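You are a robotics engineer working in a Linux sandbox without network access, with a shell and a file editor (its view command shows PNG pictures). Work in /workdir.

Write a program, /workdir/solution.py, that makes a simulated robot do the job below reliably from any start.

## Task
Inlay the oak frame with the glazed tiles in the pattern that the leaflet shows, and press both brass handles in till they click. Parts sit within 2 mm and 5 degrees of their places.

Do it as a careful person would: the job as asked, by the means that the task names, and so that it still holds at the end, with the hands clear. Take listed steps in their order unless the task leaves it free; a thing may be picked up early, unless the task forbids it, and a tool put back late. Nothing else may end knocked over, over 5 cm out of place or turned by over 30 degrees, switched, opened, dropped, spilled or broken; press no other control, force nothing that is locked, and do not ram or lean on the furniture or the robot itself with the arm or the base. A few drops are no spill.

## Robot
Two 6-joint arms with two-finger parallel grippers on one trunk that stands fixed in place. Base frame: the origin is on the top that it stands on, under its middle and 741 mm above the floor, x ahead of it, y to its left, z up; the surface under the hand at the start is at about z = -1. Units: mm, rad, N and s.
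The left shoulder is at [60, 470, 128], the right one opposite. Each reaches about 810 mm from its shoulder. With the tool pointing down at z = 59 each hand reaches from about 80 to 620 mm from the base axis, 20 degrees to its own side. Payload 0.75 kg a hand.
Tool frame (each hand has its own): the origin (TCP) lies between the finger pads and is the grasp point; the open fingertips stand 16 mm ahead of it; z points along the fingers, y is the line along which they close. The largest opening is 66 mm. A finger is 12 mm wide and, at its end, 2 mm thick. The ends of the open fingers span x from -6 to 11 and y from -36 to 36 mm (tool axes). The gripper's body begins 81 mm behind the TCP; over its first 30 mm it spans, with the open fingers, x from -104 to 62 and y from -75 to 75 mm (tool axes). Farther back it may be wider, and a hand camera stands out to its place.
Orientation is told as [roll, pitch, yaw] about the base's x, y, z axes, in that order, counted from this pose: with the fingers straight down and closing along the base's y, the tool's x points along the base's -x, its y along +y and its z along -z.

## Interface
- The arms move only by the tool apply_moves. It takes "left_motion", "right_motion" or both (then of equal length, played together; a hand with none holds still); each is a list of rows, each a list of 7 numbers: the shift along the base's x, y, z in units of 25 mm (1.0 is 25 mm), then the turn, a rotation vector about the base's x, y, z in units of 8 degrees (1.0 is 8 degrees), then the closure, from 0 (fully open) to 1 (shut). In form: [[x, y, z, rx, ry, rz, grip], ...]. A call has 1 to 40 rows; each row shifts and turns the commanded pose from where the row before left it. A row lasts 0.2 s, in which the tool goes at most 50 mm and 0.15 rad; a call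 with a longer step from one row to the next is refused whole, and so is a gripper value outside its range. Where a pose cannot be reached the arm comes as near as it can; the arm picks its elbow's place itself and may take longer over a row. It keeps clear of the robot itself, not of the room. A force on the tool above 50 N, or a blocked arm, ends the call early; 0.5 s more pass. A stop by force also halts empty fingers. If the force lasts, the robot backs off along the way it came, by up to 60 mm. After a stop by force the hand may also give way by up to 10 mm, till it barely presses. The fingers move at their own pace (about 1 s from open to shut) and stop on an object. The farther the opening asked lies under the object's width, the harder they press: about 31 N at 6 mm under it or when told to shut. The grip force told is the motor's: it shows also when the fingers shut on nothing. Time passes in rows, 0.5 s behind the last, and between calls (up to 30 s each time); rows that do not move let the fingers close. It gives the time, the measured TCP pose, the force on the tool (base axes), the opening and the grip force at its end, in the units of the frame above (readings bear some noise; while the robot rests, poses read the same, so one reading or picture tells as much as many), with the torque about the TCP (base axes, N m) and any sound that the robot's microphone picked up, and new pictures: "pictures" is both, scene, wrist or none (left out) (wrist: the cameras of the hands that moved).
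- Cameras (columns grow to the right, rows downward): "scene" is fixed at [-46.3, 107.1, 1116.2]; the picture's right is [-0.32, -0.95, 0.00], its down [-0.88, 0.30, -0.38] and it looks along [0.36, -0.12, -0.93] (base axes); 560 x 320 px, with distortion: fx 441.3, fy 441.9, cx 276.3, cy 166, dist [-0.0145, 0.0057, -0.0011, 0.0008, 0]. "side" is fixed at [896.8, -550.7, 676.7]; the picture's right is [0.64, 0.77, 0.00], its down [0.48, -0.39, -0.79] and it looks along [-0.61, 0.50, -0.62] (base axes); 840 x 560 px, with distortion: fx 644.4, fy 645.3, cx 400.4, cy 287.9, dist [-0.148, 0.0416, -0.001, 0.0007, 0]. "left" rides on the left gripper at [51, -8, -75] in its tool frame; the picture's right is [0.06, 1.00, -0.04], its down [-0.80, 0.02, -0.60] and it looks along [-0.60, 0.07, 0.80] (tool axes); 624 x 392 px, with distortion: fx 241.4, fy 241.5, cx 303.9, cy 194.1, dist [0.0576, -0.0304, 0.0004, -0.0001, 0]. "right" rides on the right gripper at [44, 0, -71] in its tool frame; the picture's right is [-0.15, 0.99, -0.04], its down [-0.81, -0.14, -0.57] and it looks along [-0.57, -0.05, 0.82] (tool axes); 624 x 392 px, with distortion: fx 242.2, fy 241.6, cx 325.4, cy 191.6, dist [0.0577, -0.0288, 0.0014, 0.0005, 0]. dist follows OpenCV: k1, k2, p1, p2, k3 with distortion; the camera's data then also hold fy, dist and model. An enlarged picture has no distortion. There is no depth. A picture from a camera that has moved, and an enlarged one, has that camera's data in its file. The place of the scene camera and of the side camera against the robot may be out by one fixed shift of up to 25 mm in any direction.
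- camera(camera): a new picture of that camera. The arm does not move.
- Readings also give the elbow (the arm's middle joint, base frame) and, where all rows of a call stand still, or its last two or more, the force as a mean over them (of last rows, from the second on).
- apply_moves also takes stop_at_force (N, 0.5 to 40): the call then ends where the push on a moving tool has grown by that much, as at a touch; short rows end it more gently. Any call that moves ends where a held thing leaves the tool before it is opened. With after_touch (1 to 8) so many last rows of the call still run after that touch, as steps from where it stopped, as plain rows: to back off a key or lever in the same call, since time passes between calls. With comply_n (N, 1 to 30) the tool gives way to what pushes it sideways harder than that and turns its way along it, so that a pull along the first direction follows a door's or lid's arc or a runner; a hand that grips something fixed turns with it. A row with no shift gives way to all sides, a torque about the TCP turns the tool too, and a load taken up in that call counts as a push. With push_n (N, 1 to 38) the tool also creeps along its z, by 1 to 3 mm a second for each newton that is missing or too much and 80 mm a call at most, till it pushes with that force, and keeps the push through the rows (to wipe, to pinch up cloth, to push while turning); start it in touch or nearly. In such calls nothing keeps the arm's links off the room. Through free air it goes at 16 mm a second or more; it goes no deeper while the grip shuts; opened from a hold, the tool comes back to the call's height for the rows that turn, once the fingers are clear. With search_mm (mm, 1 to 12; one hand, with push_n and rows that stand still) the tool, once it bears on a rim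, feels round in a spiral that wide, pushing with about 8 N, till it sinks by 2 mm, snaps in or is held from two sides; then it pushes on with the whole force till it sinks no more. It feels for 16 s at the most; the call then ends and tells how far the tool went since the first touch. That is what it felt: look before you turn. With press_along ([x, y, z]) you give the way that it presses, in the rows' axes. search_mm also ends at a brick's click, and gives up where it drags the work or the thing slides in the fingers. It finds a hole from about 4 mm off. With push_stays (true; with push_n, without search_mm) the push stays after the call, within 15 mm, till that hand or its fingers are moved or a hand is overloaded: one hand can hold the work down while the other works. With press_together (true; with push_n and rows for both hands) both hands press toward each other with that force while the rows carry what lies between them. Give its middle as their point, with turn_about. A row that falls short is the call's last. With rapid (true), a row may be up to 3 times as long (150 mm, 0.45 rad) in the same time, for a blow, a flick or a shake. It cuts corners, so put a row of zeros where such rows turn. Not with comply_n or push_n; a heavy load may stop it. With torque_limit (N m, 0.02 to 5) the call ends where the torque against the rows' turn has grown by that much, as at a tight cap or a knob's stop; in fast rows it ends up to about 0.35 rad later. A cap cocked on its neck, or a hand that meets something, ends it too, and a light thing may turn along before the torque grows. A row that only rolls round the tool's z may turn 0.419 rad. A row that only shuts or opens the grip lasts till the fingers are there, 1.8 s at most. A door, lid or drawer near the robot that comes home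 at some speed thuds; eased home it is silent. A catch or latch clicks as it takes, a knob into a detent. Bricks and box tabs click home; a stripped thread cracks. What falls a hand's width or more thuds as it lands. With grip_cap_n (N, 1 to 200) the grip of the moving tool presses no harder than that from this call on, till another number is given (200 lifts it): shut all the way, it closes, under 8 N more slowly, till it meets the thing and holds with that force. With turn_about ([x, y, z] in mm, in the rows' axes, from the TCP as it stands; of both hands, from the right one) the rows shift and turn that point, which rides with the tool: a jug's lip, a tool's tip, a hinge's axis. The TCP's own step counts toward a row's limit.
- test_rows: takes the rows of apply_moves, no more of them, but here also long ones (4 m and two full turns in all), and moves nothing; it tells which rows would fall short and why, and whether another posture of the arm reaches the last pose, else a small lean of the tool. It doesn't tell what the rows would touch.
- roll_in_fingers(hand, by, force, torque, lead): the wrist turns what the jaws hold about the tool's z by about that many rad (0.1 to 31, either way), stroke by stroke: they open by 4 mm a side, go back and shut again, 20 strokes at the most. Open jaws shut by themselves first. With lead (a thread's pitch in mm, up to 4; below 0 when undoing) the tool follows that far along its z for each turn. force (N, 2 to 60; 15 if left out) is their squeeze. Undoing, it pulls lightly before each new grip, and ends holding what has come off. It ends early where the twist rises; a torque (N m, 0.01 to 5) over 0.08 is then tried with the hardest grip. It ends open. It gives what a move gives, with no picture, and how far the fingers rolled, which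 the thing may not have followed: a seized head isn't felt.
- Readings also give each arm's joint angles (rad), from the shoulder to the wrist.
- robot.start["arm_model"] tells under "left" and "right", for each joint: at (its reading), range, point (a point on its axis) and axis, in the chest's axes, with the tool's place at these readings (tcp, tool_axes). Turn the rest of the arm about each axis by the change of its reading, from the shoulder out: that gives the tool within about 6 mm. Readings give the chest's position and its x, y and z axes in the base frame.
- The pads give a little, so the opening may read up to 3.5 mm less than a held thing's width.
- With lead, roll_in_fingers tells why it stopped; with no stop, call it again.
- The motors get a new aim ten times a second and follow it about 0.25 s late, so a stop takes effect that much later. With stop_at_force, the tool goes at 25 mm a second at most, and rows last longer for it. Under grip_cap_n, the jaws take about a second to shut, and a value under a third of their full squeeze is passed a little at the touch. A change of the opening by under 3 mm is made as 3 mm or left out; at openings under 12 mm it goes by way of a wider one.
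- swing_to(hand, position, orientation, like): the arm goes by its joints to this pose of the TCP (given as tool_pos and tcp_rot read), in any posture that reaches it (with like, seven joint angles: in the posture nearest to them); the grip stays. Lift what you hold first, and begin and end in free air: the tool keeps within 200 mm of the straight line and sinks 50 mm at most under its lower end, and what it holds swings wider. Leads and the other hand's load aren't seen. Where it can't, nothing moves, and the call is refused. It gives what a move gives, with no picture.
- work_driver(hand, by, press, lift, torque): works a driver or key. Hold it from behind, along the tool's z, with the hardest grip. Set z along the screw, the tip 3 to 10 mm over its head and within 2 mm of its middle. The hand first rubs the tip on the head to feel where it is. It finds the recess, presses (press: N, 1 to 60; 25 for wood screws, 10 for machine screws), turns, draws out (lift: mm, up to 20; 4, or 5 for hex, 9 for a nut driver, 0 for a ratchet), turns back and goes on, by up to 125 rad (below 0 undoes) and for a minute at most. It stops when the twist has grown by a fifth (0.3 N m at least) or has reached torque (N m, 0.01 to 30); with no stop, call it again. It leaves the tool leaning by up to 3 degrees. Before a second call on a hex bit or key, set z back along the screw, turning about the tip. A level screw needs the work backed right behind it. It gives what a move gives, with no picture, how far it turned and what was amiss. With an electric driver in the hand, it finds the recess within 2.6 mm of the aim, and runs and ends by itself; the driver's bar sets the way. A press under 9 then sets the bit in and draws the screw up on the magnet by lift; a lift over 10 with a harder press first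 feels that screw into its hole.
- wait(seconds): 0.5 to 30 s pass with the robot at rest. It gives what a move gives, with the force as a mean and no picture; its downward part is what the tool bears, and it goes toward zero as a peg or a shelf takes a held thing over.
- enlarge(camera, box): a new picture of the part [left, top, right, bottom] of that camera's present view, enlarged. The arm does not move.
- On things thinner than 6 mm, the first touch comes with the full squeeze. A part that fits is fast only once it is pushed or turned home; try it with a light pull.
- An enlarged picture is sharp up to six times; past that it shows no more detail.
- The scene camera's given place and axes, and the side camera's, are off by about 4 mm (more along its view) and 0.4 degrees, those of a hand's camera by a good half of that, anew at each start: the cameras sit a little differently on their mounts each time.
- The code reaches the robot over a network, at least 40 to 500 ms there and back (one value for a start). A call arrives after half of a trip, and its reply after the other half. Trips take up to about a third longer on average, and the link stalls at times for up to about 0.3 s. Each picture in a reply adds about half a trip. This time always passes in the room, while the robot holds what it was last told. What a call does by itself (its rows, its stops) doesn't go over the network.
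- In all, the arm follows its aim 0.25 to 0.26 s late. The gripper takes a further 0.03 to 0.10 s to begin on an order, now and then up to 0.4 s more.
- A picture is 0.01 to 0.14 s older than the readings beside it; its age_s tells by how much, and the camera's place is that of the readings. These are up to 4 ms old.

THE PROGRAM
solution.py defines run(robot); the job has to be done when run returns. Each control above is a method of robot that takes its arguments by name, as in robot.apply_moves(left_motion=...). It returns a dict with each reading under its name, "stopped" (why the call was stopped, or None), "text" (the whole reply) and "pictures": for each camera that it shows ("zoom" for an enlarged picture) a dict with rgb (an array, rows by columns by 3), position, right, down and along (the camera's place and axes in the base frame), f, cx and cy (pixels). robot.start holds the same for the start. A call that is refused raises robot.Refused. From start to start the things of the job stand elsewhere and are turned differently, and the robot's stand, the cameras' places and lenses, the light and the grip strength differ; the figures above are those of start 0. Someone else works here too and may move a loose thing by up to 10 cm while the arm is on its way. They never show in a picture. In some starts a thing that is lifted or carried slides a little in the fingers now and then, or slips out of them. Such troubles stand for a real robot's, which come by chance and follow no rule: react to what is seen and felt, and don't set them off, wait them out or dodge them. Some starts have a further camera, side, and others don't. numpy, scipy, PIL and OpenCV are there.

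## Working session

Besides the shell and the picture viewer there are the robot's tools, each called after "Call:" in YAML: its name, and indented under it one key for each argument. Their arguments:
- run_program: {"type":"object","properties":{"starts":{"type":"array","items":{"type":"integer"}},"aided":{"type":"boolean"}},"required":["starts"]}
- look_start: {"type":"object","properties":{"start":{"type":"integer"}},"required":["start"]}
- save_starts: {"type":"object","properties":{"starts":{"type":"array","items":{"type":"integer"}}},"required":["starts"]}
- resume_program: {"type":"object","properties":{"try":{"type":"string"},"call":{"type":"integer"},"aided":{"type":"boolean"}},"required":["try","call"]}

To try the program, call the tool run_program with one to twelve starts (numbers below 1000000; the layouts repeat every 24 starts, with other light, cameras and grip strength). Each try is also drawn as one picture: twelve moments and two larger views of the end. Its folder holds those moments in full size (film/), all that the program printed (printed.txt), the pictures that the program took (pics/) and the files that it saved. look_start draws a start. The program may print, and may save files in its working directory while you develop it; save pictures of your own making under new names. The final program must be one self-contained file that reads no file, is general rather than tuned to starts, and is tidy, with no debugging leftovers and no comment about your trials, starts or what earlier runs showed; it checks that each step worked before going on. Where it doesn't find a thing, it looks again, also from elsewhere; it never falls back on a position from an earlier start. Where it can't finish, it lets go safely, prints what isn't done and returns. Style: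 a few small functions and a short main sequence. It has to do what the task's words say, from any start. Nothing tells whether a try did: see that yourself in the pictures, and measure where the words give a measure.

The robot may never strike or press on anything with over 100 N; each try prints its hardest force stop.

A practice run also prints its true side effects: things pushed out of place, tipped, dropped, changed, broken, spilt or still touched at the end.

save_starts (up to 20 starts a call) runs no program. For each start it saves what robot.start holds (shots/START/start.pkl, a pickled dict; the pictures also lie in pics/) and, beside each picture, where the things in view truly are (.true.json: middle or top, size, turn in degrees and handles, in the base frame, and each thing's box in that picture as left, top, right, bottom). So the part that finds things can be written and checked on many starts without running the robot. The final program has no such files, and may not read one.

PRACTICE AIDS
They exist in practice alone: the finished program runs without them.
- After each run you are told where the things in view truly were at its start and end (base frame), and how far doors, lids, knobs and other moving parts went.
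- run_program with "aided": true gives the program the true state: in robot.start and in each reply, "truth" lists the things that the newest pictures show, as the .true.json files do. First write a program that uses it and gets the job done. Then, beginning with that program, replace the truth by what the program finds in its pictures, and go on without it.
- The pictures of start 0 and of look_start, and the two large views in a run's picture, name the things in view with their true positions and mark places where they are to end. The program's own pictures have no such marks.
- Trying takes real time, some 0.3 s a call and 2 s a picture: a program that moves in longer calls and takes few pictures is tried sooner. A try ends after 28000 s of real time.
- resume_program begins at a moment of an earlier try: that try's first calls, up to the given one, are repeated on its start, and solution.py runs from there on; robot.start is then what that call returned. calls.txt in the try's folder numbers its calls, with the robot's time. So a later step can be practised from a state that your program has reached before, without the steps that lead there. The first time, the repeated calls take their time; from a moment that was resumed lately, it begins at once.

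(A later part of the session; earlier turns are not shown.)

View /workdir/tmp/a.png

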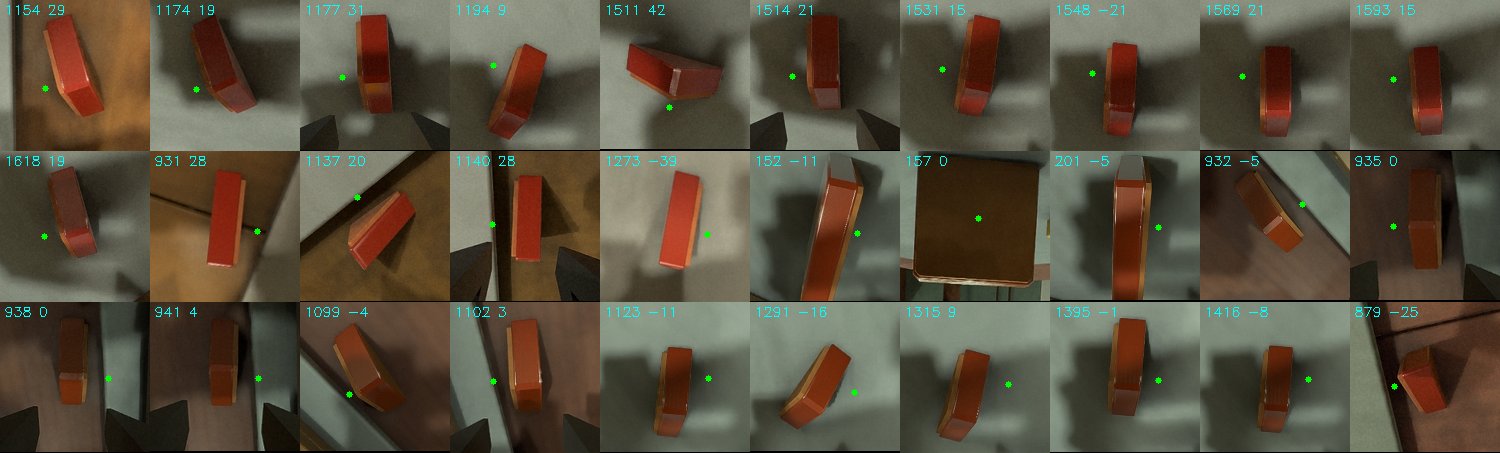

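```bash
cd /workdir && wc -l src/* && cat src/00_head* src/10_shapes*
```

```text
   75 src/00_head.py
  218 src/10_shapes.py
  265 src/20_vision.py
  195 src/30_arm.py
   74 src/40_calib.py
  282 src/50_bench.py
  129 src/60_plan.py
  162 src/70_job.py
  302 src/80_errand.py
 1702 total
"""Inlay the oak frame with the glazed tiles and press both brass handles in.

Lengths are in mm, angles in rad, poses are 4 x 4 matrices in the base frame.
"""
from collections import namedtuple
from copy import copy
from itertools import chain, islice, product

import cv2
import numpy as np
from scipy.optimize import least_squares
from scipy.spatial import ConvexHull
from scipy.spatial.transform import Rotation

X, Y, Z = np.eye(3)
DEG = np.pi / 180
inv, norm = np.linalg.inv, np.linalg.norm


class Trouble(Exception):
    """A step did not work out."""


# ---------------------------------------------------------------- poses

def pose(shift=(0, 0, 0), turn=(0, 0, 0)):
    """Pose from a shift and a rotation vector."""
    result = np.eye(4)
    result[:3, :3] = cv2.Rodrigues(np.array(turn, float))[0]
    result[:3, 3] = shift
    return result


def turned(turn):
    return pose(turn=turn)


def yawed(degrees):
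    return turned(degrees * DEG * Z)


def carry(by, points):
    return np.asarray(points, float) @ by[:3, :3].T + by[:3, 3]


def moved(start, change):
    """The pose shifted by change[:3] and turned about its own origin by change[3:]."""
    result = turned(change[3:]) @ start
    result[:3, 3] = start[:3, 3] + change[:3]
    return result


def between(start, end):
    """The change, as `moved` takes it, that leads from one pose to the other."""
    turn = Rotation.from_matrix(end[:3, :3] @ start[:3, :3].T).as_rotvec()
    return np.concatenate([end[:3, 3] - start[:3, 3], turn])


def raised(start, height):
    return pose(height * Z) @ start


def heading(vector):
    return np.arctan2(vector[1], vector[0])


def unit(vectors):
    return vectors / np.maximum(norm(vectors, axis=-1, keepdims=True), 1e-9)


def grid(*axes):
    return np.array(list(product(*axes)), float)


DOWN = turned(np.pi * Y)
# ---------------------------------------------------------------- the kit's shapes

PITCH = 76.0                                    # diagonal of a square pocket
INNER, OUTER = (113.1, 75.2), (147.0, 88.7)     # half sizes of the frame's rim
RIM, BOARD = 8.9, 9.1                           # rim over the frame's floor, floor over the mat
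HOLE = (133.0, 35.0)
RIB = np.array([(-0.9, 0), (-0.9, 3.1), (0, 4.6), (0.9, 3.1), (0.9, 0)])     # cross section
THICK = 13.0                                    # of a tile
OVER = pose(14.8 * Z, np.pi * Y)                # turns a tile over so that its glazed sides stay where they are
TUBE, BAR, PIN = 4.35, 28.2, 8.0                # a handle's radius, bar over collars, pin length
TIP = np.array([3.3, 0.0, 16])                  # middle of the fingertips in the tool frame


def line(start, end, spacing=3.0, margin=2.0):
    """Samples of a straight edge: rows of point and direction."""
    start, end = np.array(start, float), np.array(end, float)
    length, way = norm(end - start), unit(end - start)
    steps = np.linspace(margin, length - margin, max(2, int(length / spacing)))
    return np.c_[start + np.outer(steps, way), np.tile(way, (len(steps), 1))]


def ring(centre, radius, count=16):
    """Samples of a level circle."""
    angles = np.linspace(0, 2 * np.pi, count, endpoint=False)
    spokes = np.c_[np.cos(angles), np.sin(angles), 0 * angles]
    return np.c_[centre + radius * spokes, np.cross(Z, spokes)]


def sides(outline):
    """Start, end and outward normal of each side of an anticlockwise outline."""
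    points = np.c_[outline, np.zeros(len(outline))]
    return [(a, b, np.cross(unit(b - a), Z)) for a, b in zip(points, np.roll(points, -1, 0))]


def rectangle(half):
    return np.array([(1, 1), (-1, 1), (-1, -1), (1, -1)]) * np.array(half, float)


def pinches(spots, depth=0.0):
    """Tool poses, widths and costs of grasps that come down each spot's z, `depth` past it, and close along its y."""
    grasps = [(at @ turned(lean * DEG * Y) @ yawed(flip) @ DOWN @ pose(depth * Z - TIP), width, cost + (lean / 15) ** 2)
              for (at, width, cost), lean, flip in product(spots, range(-32, 33, 8), (0, 180))]
    return map(np.array, zip(*grasps))


class Shape:
    """A body made of convex pieces, each given by its corners."""
    twins = [yawed(0), yawed(180)]      # turns that leave it as it was
    attitudes = ()                      # groups of ways in which it may lie, the usual one first
    rests = ()                          # how it can lie on even ground
    stops = ()                          # how it may be set down at each stop on its way, the last one first

    def __init__(self, *pieces):
        self.pieces, self.corners = pieces, np.vstack(pieces)
        self.middle = self.corners.mean(0)
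        self.planes = [np.unique(ConvexHull(piece).equations.round(5), axis=0).T for piece in pieces]

    def distance(self, points):
        return np.min([(points @ planes[:3] + planes[3]).max(-1) for planes in self.planes], axis=0)

    def hides(self, points, eye):
        """Which of the points the body keeps from the eye."""
        hidden = False
        for planes in self.planes:
            outside, nearing = points @ planes[:3] + planes[3] - 0.4, unit(points - eye) @ planes[:3] + 1e-9
            enter = np.where(nearing > 0, outside / nearing, 3).max(1)
            hidden |= enter < np.where(nearing < 0, outside / nearing, 999).min(1)
        return hidden


class Prism(Shape):
    """An upright body on an anticlockwise outline, maybe on a foot and with a bevel round its top."""

    def __init__(self, outline, bottom, top, spacing=3.0, foot=0.0, bevel=0.0):
        super().__init__(np.array([(*corner, height) for corner in outline for height in (bottom, top)]))
        self.sides, self.bottom, self.top = sides(outline), bottom, top
        self.core = np.array([0.6 * top * Z + share * a for a, _, _ in self.sides for share in np.linspace(0.15, 0.78, 8)])
        low, high = bottom + foot, top - bevel
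        self.rims = []                  # for each side: upper edge, lower edge, both as one double edge
        for a, b, out in self.sides:
            rim = np.pad(line(a - out * bevel / 2, b - out * bevel / 2, spacing, 2.5), ((0, 0), (0, 1)))
            self.rims.append([rim + (0, 0, z, 0, 0, 0, drop) for z, drop in ((high, 0), (low, 0), (high, low - high))])

    def edges(self, eye):
        """Samples of the edges seen from the eye. A side that looks narrow gives a double edge."""
        facing = [(eye - a) @ out / norm(eye) for a, _, out in self.sides]
        result = [np.zeros((0, 7))]
        for index, (upper, lower, double) in enumerate(self.rims):
            if facing[index] > 0:
                result += [upper, lower] if facing[index] > 0.5 * abs(unit(eye)[2]) else [double]
            else:
                result += [upper] * int(eye[2] > self.top) + [lower] * int(eye[2] < self.bottom)
            if facing[index] * facing[index - 1] < 0:
                corner = self.sides[index][0] - unit(self.sides[index][0])
                heights = np.linspace(self.bottom + 4, self.top - 2, int(8 - 8 * unit(eye)[2] ** 2))
                result.append([*corner, *Z, 0] + np.outer(heights, np.eye(7)[2]))
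        return np.vstack(result)


class TileShape(Prism):
    """A tile; its origin is on its underside, midway between the places where it is gripped.

    A triangle has its long side along x and its right angle toward +y.
    """
    sure = 0.87                         # the score from which a sighting is beyond doubt
    depth = 6.2                         # how far the fingertips reach down its sides
    play = 0.4, 0.4, 0.4, 0.15 * DEG, 0.15 * DEG, 0.4 * DEG         # doubt about its pose in the fingers

    def __init__(self, name, width, turns):
        tall = width + 1.2              # a triangle's height with its cut corner
        triangle = np.array([(tall, 0), (0, tall), (-tall, 0)]) - (0, width / 2)
        super().__init__(rectangle([width / 2] * 2) if turns == 4 else triangle, 0, THICK, width / 20, 2.2, 0.4)
        self.name, self.twins = name, [yawed(yaw) for yaw in range(0, 360, 360 // turns)]
        leaning = [turned(lean * DEG * yawed(yaw)[:3, 0]) for lean, yaw in product((18, 36), range(0, 360 // turns, 45))]
        self.attitudes = [np.eye(4)], leaning, self.tipped(90)
        self.rests = [np.eye(4), OVER] + self.tipped(90)
        self.stops = [np.eye(4)], [np.eye(4)] + self.tipped(43), [turned(side * 90 * DEG * Y) for side in (-1, 1)]
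        spots = [(face @ raised(twin, THICK - self.depth), width, 0) for face in (np.eye(4), OVER) for twin in self.twins[:2]]
        for a, b, out in self.sides:
            at = np.eye(4)
            at[:3] = np.c_[unit(a - b), Z, -out, self.middle + ((a - self.middle) @ out - 11) * out]
            spots.append((at, THICK, 0))
        self.grasps, self.widths, self.costs = pinches(spots)

    def tipped(self, degrees):
        """Its attitudes when tipped up so far on each of its sides."""
        return [turned(degrees * DEG * np.cross(Z, out)) for _, _, out in self.sides]


class HandleShape(Shape):
    """A handle; its origin is midway between the collars' undersides, x runs along the bar, z up."""
    name, sure, depth, play = "handle", 1.15, 7.0, np.repeat([1.0, 1.5 * DEG], 3)
    attitudes = [[turned(roll * DEG * X) for roll in rolls] for rolls in ([95], [50, 72, 120], [0, 25])]
    rests, stops = attitudes[0], attitudes[:1] * 2

    def __init__(self):
        tube = (-TUBE, TUBE)
        super().__init__(grid((-34, 34), tube, tube) + BAR * Z,
                         *[grid(tube, tube, (-PIN, BAR)) + x * X for x in (-35, 35)])
        bend = np.linspace(0.1, 1.47, 6)
        half = np.vstack([line((0, 0, BAR), (24, 0, BAR), 2.4, 1.2), line((35, 0, 6), (35, 0, 17), 2, 1),
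                          [(24 + 11 * np.sin(a), 0, 17 + 11 * np.cos(a), np.cos(a), 0, -np.sin(a)) for a in bend],
                          line((35, 0, -1), (35, 0, -5.5), 1, 0)])
        self.spine = np.vstack([half, half * (-1, 1, 1, -1, 1, 1)])
        self.radii = np.where(self.spine[:, 2:3] > 0, TUBE, 2.95)
        self.discs = [(np.array((x, 0, z)), ring((x, 0, z), radius, count), face) for x in (-35, 35)
                      for z, radius, count, face in ((0, 6.5, 14, -1), (3, 6.5, 14, 1), (-PIN, 1.7, 5, -1))]
        self.corners = np.vstack([self.edges(1000 * way)[::2, :3] for way in (Y, Z, Y - Z, -Y - Z)])
        self.core = self.spine[self.spine[:, 2] > 0, :3]
        spots = [(pose((x, 0, BAR), roll * DEG * X), abs(x) / 7) for x in (0, -14, 14) for roll in range(-144, 145, 16)]
        spots += [(pose((x, 0, 10.3), 90 * DEG * Y) @ turned((side + roll) * DEG * X), 6 + abs(roll) / 4)
                  for x, side, roll in product((-35, 35), (-90, 90), (-16, 0, 16))]
        self.grasps, self.widths, self.costs = pinches([(at, 2 * TUBE, cost) for at, cost in spots], self.depth)

    def edges(self, eye):
        aside = self.radii * unit(np.cross(self.spine[:, 3:], eye - self.spine[:, :3]))
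        result = [self.spine + side * np.c_[aside, 0 * aside] for side in (-1, 1)]
        for centre, rim, face in self.discs:
            sight = eye - centre
            result.append(rim[((rim[:, :3] - centre) @ sight > 0) != (face * sight[2] > 0)])
        result, spine = np.vstack(result), self.spine[:, :3] - eye
        passing = (spine ** 2).sum(1) - (unit(result[:, :3] - eye) @ spine.T) ** 2
        return result[(passing > 0.7 * self.radii.T ** 2).all(1)]


class FrameShape(Shape):
    """The frame; its origin is the middle of its floor, x runs along its length."""

    def __init__(self):
        inner, outer = sides(rectangle(INNER)), sides(rectangle(OUTER))
        super().__init__(Prism(rectangle(INNER), -BOARD, 0).corners,
                         *[np.array([corner + z * Z for corner in (*within[:2], *without[:2]) for z in (-BOARD, RIM)])
                           for within, without in zip(inner, outer)])
        self.rim = np.vstack([ring((x, y, RIM), 3.35) for x, y in rectangle(HOLE)]
                             + [line(a + RIM * Z, b + RIM * Z) for a, b, _ in inner + outer])
        self.ribs = [(line(a, b, 5, 6), out) for centre in grid((-1, 0, 1), (-0.5, 0.5))
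                     for a, b, out in sides(PITCH * (centre + [(0.5, 0), (0, 0.5), (-0.5, 0), (0, -0.5)]))]
        self.core = grid((-123, 123), range(-80, 81, 10), [RIM])

    def edges(self, eye):
        ribs = []
        for rib, out in self.ribs:
            across = RIB @ (1, (rib[0, :3] - eye) @ out / eye[2])
            ribs += [rib + [*(side * out + height * Z), 0, 0, 0] for side, height in RIB[[across.argmin(), across.argmax()]]]
        ribs = np.vstack(ribs)
        sight = eye - ribs[:, :3]
        at_rim = ribs[:, :2] + sight[:, :2] * (RIM - ribs[:, 2:3]) / sight[:, 2:]
        return np.vstack([self.rim, ribs[(abs(at_rim) + 1 < INNER).all(1)]])


FRAME, HANDLE = FrameShape(), HandleShape()
SQUARE = TileShape("square", 50, 4)
LARGE = TileShape("large triangle", 32.4, 1)
SMALL = TileShape("small triangle", 21.4, 1)
STRIP = Prism(rectangle((48, 11)), 0, 7.6)      # a handle's wooden holder
MAT = Prism(rectangle((450, 150)), -12, 0, 8)
TABLE = Shape(grid((-2000, 2000), (-2000, 2000), (-500, MAT.bottom)))
LEAFLET = Prism(rectangle((210.5, 150)) + (0, 150), -0.1, 0, 8)
EASEL = Shape(grid((-212, 212), (0, 302), (-200, 0)))       # the leaflet with what is behind it
TRUNK = Shape(*[grid((-140, 163), (y - 103, y + 103), (-20, 80)) for y in (-470, 470)],
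              *[Prism(ring((x, y, 0), radius, 8)[:, :2], -20, top).corners for x, y, radius, top in [
                  (0, 0, 60, 75), (0, 0, 30, 250), (60, -470, 78, 200), (60, 470, 78, 200)]])


def facing(x, y, way, z=0):
    return pose((x, y, z), (heading(way) - np.pi / 2) * Z)


SIGNS = list(product((-1, 1), (-1, 1)))
STEPS = [       # the leaflet's steps in their order: colour, shape and places in the frame
    ("red", SQUARE, [facing(38 * x, 0, (1, 1)) for x in (-1, 1)]),
    ("yellow", SQUARE, [facing(0, 38 * y, (1, 1)) for y in (-1, 1)]),
    ("teal", SQUARE, [facing(76 * x, 38 * y, (1, 1)) for x, y in SIGNS]),
    ("white", LARGE, [facing(38 * x, 58 * y, (0, -y)) for x, y in SIGNS]),
    ("yellow", LARGE, [facing(96 * x, 0, (-x, 0)) for x in (-1, 1)]),
    ("red", SMALL, [facing(103.8 * x, 65.8 * y, (x, y)) for x, y in SIGNS]),
    ("brass", HANDLE, [facing(HOLE[0] * x, 0, (x, 0), RIM) for x in (-1, 1)]),
]
```

```bash
cd /workdir && cat src/20_vision*
```

```text
# ---------------------------------------------------------------- fitting shapes to pictures

WAYS = 12       # edge directions told apart in the rough search
SALIENT = 0.2   # how much a tile stands out from its surroundings, as a rule at the least


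def camera_pose(picture):
    axes = np.array([picture["right"], picture["down"], picture["along"]]).T
    return pose(picture["position"], Rotation.from_matrix(axes).as_rotvec())


def toned(colours):
    """The colours weighted so that hue counts more than shade."""
    return colours - 0.45 * colours.mean(-1, keepdims=True)


def gradients(tones):
    """The products xx, yy and xy of a picture's slopes."""
    dx, dy = (cv2.Sobel(tones, cv2.CV_32F, *order) / 8 for order in ((1, 0), (0, 1)))
    return np.array([(dx * dx).sum(2), (dy * dy).sum(2), (dx * dy).sum(2)])


class View:
    """An undistorted picture, where it was taken from, and which pixels are of use."""

    def __init__(self, picture, camera):
        self.rgb, self.camera = picture["rgb"], camera
        self.f, self.centre = picture["f"], np.array([picture["cx"], picture["cy"]]) - 0.5
        self.size = np.array(self.rgb.shape[1::-1])
        self.values = cv2.GaussianBlur((np.uint16(self.rgb) + 20) * 200, (0, 0), 0.8)
        self.clear = np.zeros(self.rgb.shape[:2], np.uint8)
        self.clear[3:-3, 3:-3] = 1
        self.blockers = []              # things that may stand in front of what is fitted
        self.known = []                 # things that a search is to pass over

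    def pixels(self, points):
        local = carry(inv(self.camera), points)
        return self.centre + self.f * local[..., :2] / np.maximum(local[..., 2:], 1)

    def ground(self, pixels, height):
        """Where the pixels' rays meet the level plane at this height."""
        flat = (np.atleast_2d(pixels) - self.centre) / self.f
        rays = np.c_[flat, np.ones(len(flat))] @ self.camera[:3, :3].T
        eye = self.camera[:3, 3]
        return eye + rays * (height - eye[2]) / np.minimum(rays[:, 2:], -1e-3)

    def crop(self, point, radius):
        """The part of the view round a point."""
        pixels = self.pixels(point + radius * grid((-1, 1), (-1, 1), [0]) @ self.camera[:3, :3].T)
        left, top = np.clip(pixels.min(0), 0, self.size - 20).astype(int)
        right, bottom = np.clip(pixels.max(0), (left + 20, top + 20), self.size).astype(int)
        cx, cy = self.centre + 0.5 - (left, top)
        part = View({"rgb": self.rgb[top:bottom, left:right], "f": self.f, "cx": cx, "cy": cy}, self.camera)
        part.clear &= self.clear[top:bottom, left:right]
        part.known = self.known
        return part

    def halved(self):
        cx, cy = (self.centre + 0.5) / 2
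        rgb, clear = (cv2.resize(image, None, fx=0.5, fy=0.5) for image in (self.rgb, self.clear))
        small = View({"rgb": rgb, "f": self.f / 2, "cx": cx, "cy": cy}, self.camera)
        small.clear, small.known = clear, self.known
        return small

    def cover(self, pieces, margin=0):
        """Mask of the convex hulls of these sets of points, widened by so many pixels."""
        mask = np.zeros_like(self.clear)
        for points in pieces:
            cv2.fillConvexPoly(mask, cv2.convexHull(np.int32(self.pixels(points).clip(-9999, 9999).round())), 1)
        return cv2.dilate(mask, np.ones((2 * margin + 1,) * 2))

    def unknown(self):
        """Mask of the clear pixels that no known thing accounts for; on a tile's top there may be something new."""
        bodies = self.cover(carry(thing.place, piece) for thing in self.known for piece in thing.shape.pieces)
        tops = self.cover(thing.core for thing in self.known if thing.shape is not HANDLE)
        return self.clear & ~cv2.dilate(bodies & ~tops, np.ones((7, 7)))

    def sample(self, image, pixels):
        columns, rows = np.clip(pixels, 0, self.size - 1).astype(int).T
        return image[rows, columns]

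    def tones_at(self, points):
        return toned(np.log(self.sample(self.values, self.pixels(points))))

    def change(self, other, points):
        """How much the tone at each point differs from that in the other view."""
        return norm(self.tones_at(points) - other.tones_at(points), axis=1)

    def salience(self, points):
        """How much the tone at each point stands out from those round it, other than by lying in the shade."""
        tones = self.tones_at(points)
        gaps = (tones - self.tones_at(points + shift) for shift in ring(0 * Z, 44, 12)[:, :3])
        return np.sort([norm(np.diff(gap), axis=1) + 1.3 * gap.mean(1).clip(0) for gap in gaps], axis=0)[2]

    def tint(self, points):
        """The colour where these points have least glare, as logs of red over green and green over blue."""
        tints = sorted([np.zeros(2), *-np.diff(self.tones_at(points))[self.sample(self.clear, self.pixels(points)) > 0]], key=norm)
        return np.median(tints[len(tints) * 2 // 3:], axis=0)

    def outline(self, shape, place):
        """The shape's edges in this view: points, pixels, normals, and pixels of a second edge close by."""
        edges = shape.edges(carry(inv(place), self.camera[:3, 3]))
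        points = carry(place, edges[:, :3])
        pixels = self.pixels(points)
        along = unit(self.pixels(points + 0.1 * edges[:, 3:6] @ place[:3, :3].T) - pixels)
        seconds = self.pixels(points + np.outer(edges[:, 6:].sum(1), place[:3, 2]))
        seen = self.sample(self.clear, pixels) > 0
        for thing in self.blockers:
            back = inv(thing.place)
            seen &= ~thing.shape.hides(carry(back, points), carry(back, self.camera[:3, 3])) & (thing.distance(points) > 2.9)
        return points[seen], pixels[seen], along[seen, ::-1] * (1, -1), seconds[seen]

    def slopes(self, pixels, normals, steps):
        """How fast the picture's tones and its plain values change at these steps along each normal."""
        profile = 0.0
        for aside in range(-2, 3):
            starts = pixels + aside * normals[:, ::-1] * (1, -1)
            spots = (starts[:, None] + steps[:, None] * normals[:, None]).astype(np.float32)
            profile = profile + cv2.remap(self.values, spots, None, cv2.INTER_LINEAR, borderMode=cv2.BORDER_REPLICATE)
        return [norm(tones[:, 2:] - tones[:, :-2], axis=2) for tones in map(toned, (np.log(profile), profile))]

    def edge_offsets(self, pixels, normals, seconds, reach):
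        """How far along each normal the picture has an edge, and how strong that is."""
        steps = np.arange(-np.ceil(reach) - 1, np.ceil(reach) + 1.1, 0.5)
        strength, slope = self.slopes(pixels, normals, steps)
        second = cv2.dilate(self.slopes(seconds, normals, steps)[0], np.ones((1, 7)))[:, 1:-1]
        before, here, after = slope[:, :-2], slope[:, 1:-1], slope[:, 2:]
        places = steps[2:-2] + 0.25 * (before - after) / np.minimum(before - 2 * here + after, -1e-6)
        peaks = strength[:, 1:-1] * (here >= before) * (here > after)
        best = np.arange(len(peaks)), (peaks * second * np.exp(-4 * (steps[2:-2] / reach) ** 2)).argmax(1)
        return places[best].clip(-2 * reach, 2 * reach), peaks[best]

    def edge_maps(self, shrink):
        """For each edge direction, how near such an edge is, in the picture shrunk so much."""
        values, unknown = (cv2.resize(image, None, fx=1 / shrink, fy=1 / shrink, interpolation=cv2.INTER_AREA)
                           for image in (self.values, 255 * self.unknown()))
        (xx, yy, xy), hidden = gradients(toned(np.log(values))), unknown < 253
        maps = []
        for angle in np.arange(WAYS) * np.pi / WAYS:
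            across = abs(xx * np.cos(angle) ** 2 + yy * np.sin(angle) ** 2 + xy * np.sin(2 * angle))
            strength = np.sqrt(across) - 2 * np.sqrt(abs(xx + yy - across)) - 0.005
            strength = np.tanh(np.maximum(strength, 0) / 0.06).astype(np.float32)
            maps.append(np.where(hidden, 0.2, cv2.GaussianBlur(strength * ~hidden, (0, 0), 1.0)))
        return np.array(maps)


def fit(views, shape, place, reach=3.0, spread=(10.0, 10 * DEG), prior=None):
    """Pull the shape's edges onto the pictures' edges, starting within `reach` mm.

    `spread` tells how far the pose may be from the prior, in shift and turn or for each of
    the six ways. Gives the pose and the share of the edges found, in the direction where it is least.
    """
    prior = place if prior is None else prior
    hold = np.diag(np.repeat(spread, 6 // len(spread)) ** -2.0)
    for narrowing in (0, 0.2, 0.4, 0.6, 0.8, 1, 1):
        rows = [np.zeros((0, 11))]
        for view in views:
            points, pixels, normals, seconds = view.outline(shape, place)
            if len(points):
                depth = carry(inv(view.camera), points)[:, 2:]
                pull = np.c_[view.f * normals, -(normals * (pixels - view.centre)).sum(1)]
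                pull = pull / depth @ view.camera[:3, :3].T
                wide, narrow = np.maximum(2, np.array([reach, 1.1]) * view.f / np.median(depth))
                span = wide * (narrow / wide) ** narrowing
                offsets, strengths = view.edge_offsets(pixels, normals, seconds, span)
                trust = np.minimum(1, strengths / max(0.04, 0.2 * np.quantile(strengths, 0.75))) ** 2
                rows.append(np.c_[np.c_[pull, np.cross(points - place[:3, 3], pull), offsets] / narrow,
                                  trust, np.full(len(trust), span / narrow), normals])
        rows = np.vstack(rows)
        if len(rows) < 12:
            return place, 0.0
        slopes, (offsets, trust, spans), normals, change = rows[:, :6], rows[:, 6:9].T, rows[:, 9:], np.zeros(6)
        back = hold @ between(place, prior)
        for scales in np.outer(np.geomspace(1, 0.25, 7), spans):
            weighted = slopes.T * trust / (1 + ((offsets - slopes @ change) / scales) ** 2) / (2 * scales) ** 2
            change = np.linalg.solve(weighted @ slopes + hold, weighted @ offsets + back)
        place = moved(place, change)
    found = normals.T * trust * (abs(offsets - slopes @ change) < 0.5) @ normals
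    return place, np.linalg.eigvals(found @ inv(normals.T @ normals + 0.5 * np.eye(2))).real.min()


def search(view, shape, guesses, radius, grain=1.5, count=4):
    """Slide each guessed pose sideways by up to `radius` mm; gives the best few."""
    if not guesses:
        return []
    depth = carry(inv(view.camera), guesses[0][:3, 3])[2]
    shrink = max(1.0, grain * view.f / depth)
    span = int(radius * view.f / depth / shrink) + 1
    maps = np.pad(view.edge_maps(shrink), ((0, 0), (span, span + 1), (span, span + 1)), constant_values=0.2)
    windows = np.lib.stride_tricks.sliding_window_view(maps, (2 * span + 1,) * 2, axis=(1, 2))
    results, favour = [], 0
    if isinstance(shape, TileShape):
        middle, slides = carry(guesses[0], shape.middle), (np.indices(windows.shape[-2:]).T - span) * shrink
        favour = view.salience(view.ground(view.pixels(middle) + slides.reshape(-1, 2), middle[2]))
        favour = cv2.blur(favour.clip(0, SALIENT).reshape(slides.shape[:2]), (7, 7))
    for guess in guesses:
        _, pixels, normals, _ = view.outline(shape, guess)
        if len(pixels) >= 12:
            ways = np.round(heading(normals.T) * WAYS / np.pi).astype(int) % WAYS
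            columns, rows = ((pixels + 0.5) / shrink).astype(int).T
            thin = slice(None, None, 1 + len(ways) // 150)
            scores = windows[ways[thin], rows[thin], columns[thin]].mean(0) + favour
            row, column = np.unravel_index(scores.argmax(), scores.shape)
            results.append((scores.max(), guess, np.array([column - span, row - span]) * shrink))
    return [pose(view.ground(view.pixels(guess[:3, 3]) + slide, guess[2, 3])[0] - guess[:3, 3]) @ guess
            for _, guess, slide in sorted(results, key=lambda result: -result[0])[:count]]


def best_fit(views, shape, guesses, **options):
    fits = [fit(views, shape, guess, **options) for guess in guesses]
    return max(fits, key=lambda result: result[1], default=(None, 0.0))


def track(views, shape, place, spread):
    """Fit a part that should be near this place; gives its pose and whether it has plainly shifted."""
    near, found = fit(views, shape, place, 3, spread)
    free, better = fit(views, shape, place, 6, (5, 10 * DEG))
    if max(found, better) < 0.7 and shape is HANDLE:
        guesses = [place @ pose(spot, turn) @ pose(-spot)
                   for spot, turn in product(grid((-35, 35), [0], [14]), 10 * DEG * np.array([X, -X, Z, -Z]))]
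        free, better = best_fit(views, shape, [place] + guesses, reach=6, spread=(5, 10 * DEG))
    print('      track', round(found, 2), round(better, 2), d6(near, free)) #DEV
    if max(found, better) < 0.4:
        raise Trouble(f"the {shape.name} was lost from sight")
    return (free, True) if better > found + (0.04 if shape is HANDLE else 0.2) else (near, False)


class Camera:
    """One of the robot's cameras; all its pictures are taken enlarged, so without distortion."""

    def __init__(self, robot, name):
        self.robot, self.name = robot, name
        self.whole = robot.camera(camera=name)["pictures"][name]

    def enlarge(self, middle, half):
        box = np.r_[middle - half, middle + half].round().tolist()
        return self.robot.enlarge(camera=self.name, box=box)["pictures"]["zoom"]

    def look(self, camera, points=None, margin=0.0):
        """A view from the pose `camera` that takes in the points, or else all there is."""
        whole = View(self.whole, camera)
        middle, half = whole.size / 2, whole.size / 2
        if points is not None:
            around = np.reshape(points, (-1, 1, 3)) + margin * np.vstack([np.eye(3), -np.eye(3)])
            pixels = np.clip(whole.pixels(around.reshape(-1, 3)), 0, whole.size)
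            half = half * np.clip((np.ptp(pixels, axis=0) / whole.size).max(), 1 / 6, 1)
            middle = np.clip((pixels.min(0) + pixels.max(0)) / 2, half, whole.size - half)
        return View(self.enlarge(middle, half), camera)

    def scan(self, camera, parts):
        """One large view, put together from parts x parts enlarged pictures."""
        size = np.array(self.whole["rgb"].shape[1::-1])
        rough, half = self.enlarge(size / 2, size / 2), 0.53 * size / parts
        whole = {key: parts * rough[key] for key in ("f", "cx", "cy")}
        whole["rgb"] = cv2.resize(rough["rgb"], None, fx=parts, fy=parts)
        for middle in grid(*np.linspace(half, size - half, parts).T):
            piece = self.enlarge(middle, half)
            scale = whole["f"] / piece["f"]
            shift = [whole[key] - 0.5 - scale * (piece[key] - 0.5) for key in ("cx", "cy")]
            piece = cv2.cvtColor(piece["rgb"], cv2.COLOR_RGB2RGBA)
            piece = cv2.warpAffine(piece, np.c_[scale * np.eye(2), shift], whole["rgb"].shape[1::-1])
            inside = piece[..., 3] == 255
            gain = np.median((whole["rgb"][inside] + 1.0) / (piece[inside, :3] + 1.0), axis=0)
            whole["rgb"][inside] = np.minimum(gain * piece[inside, :3], 255)
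        return View(whole, camera)
```

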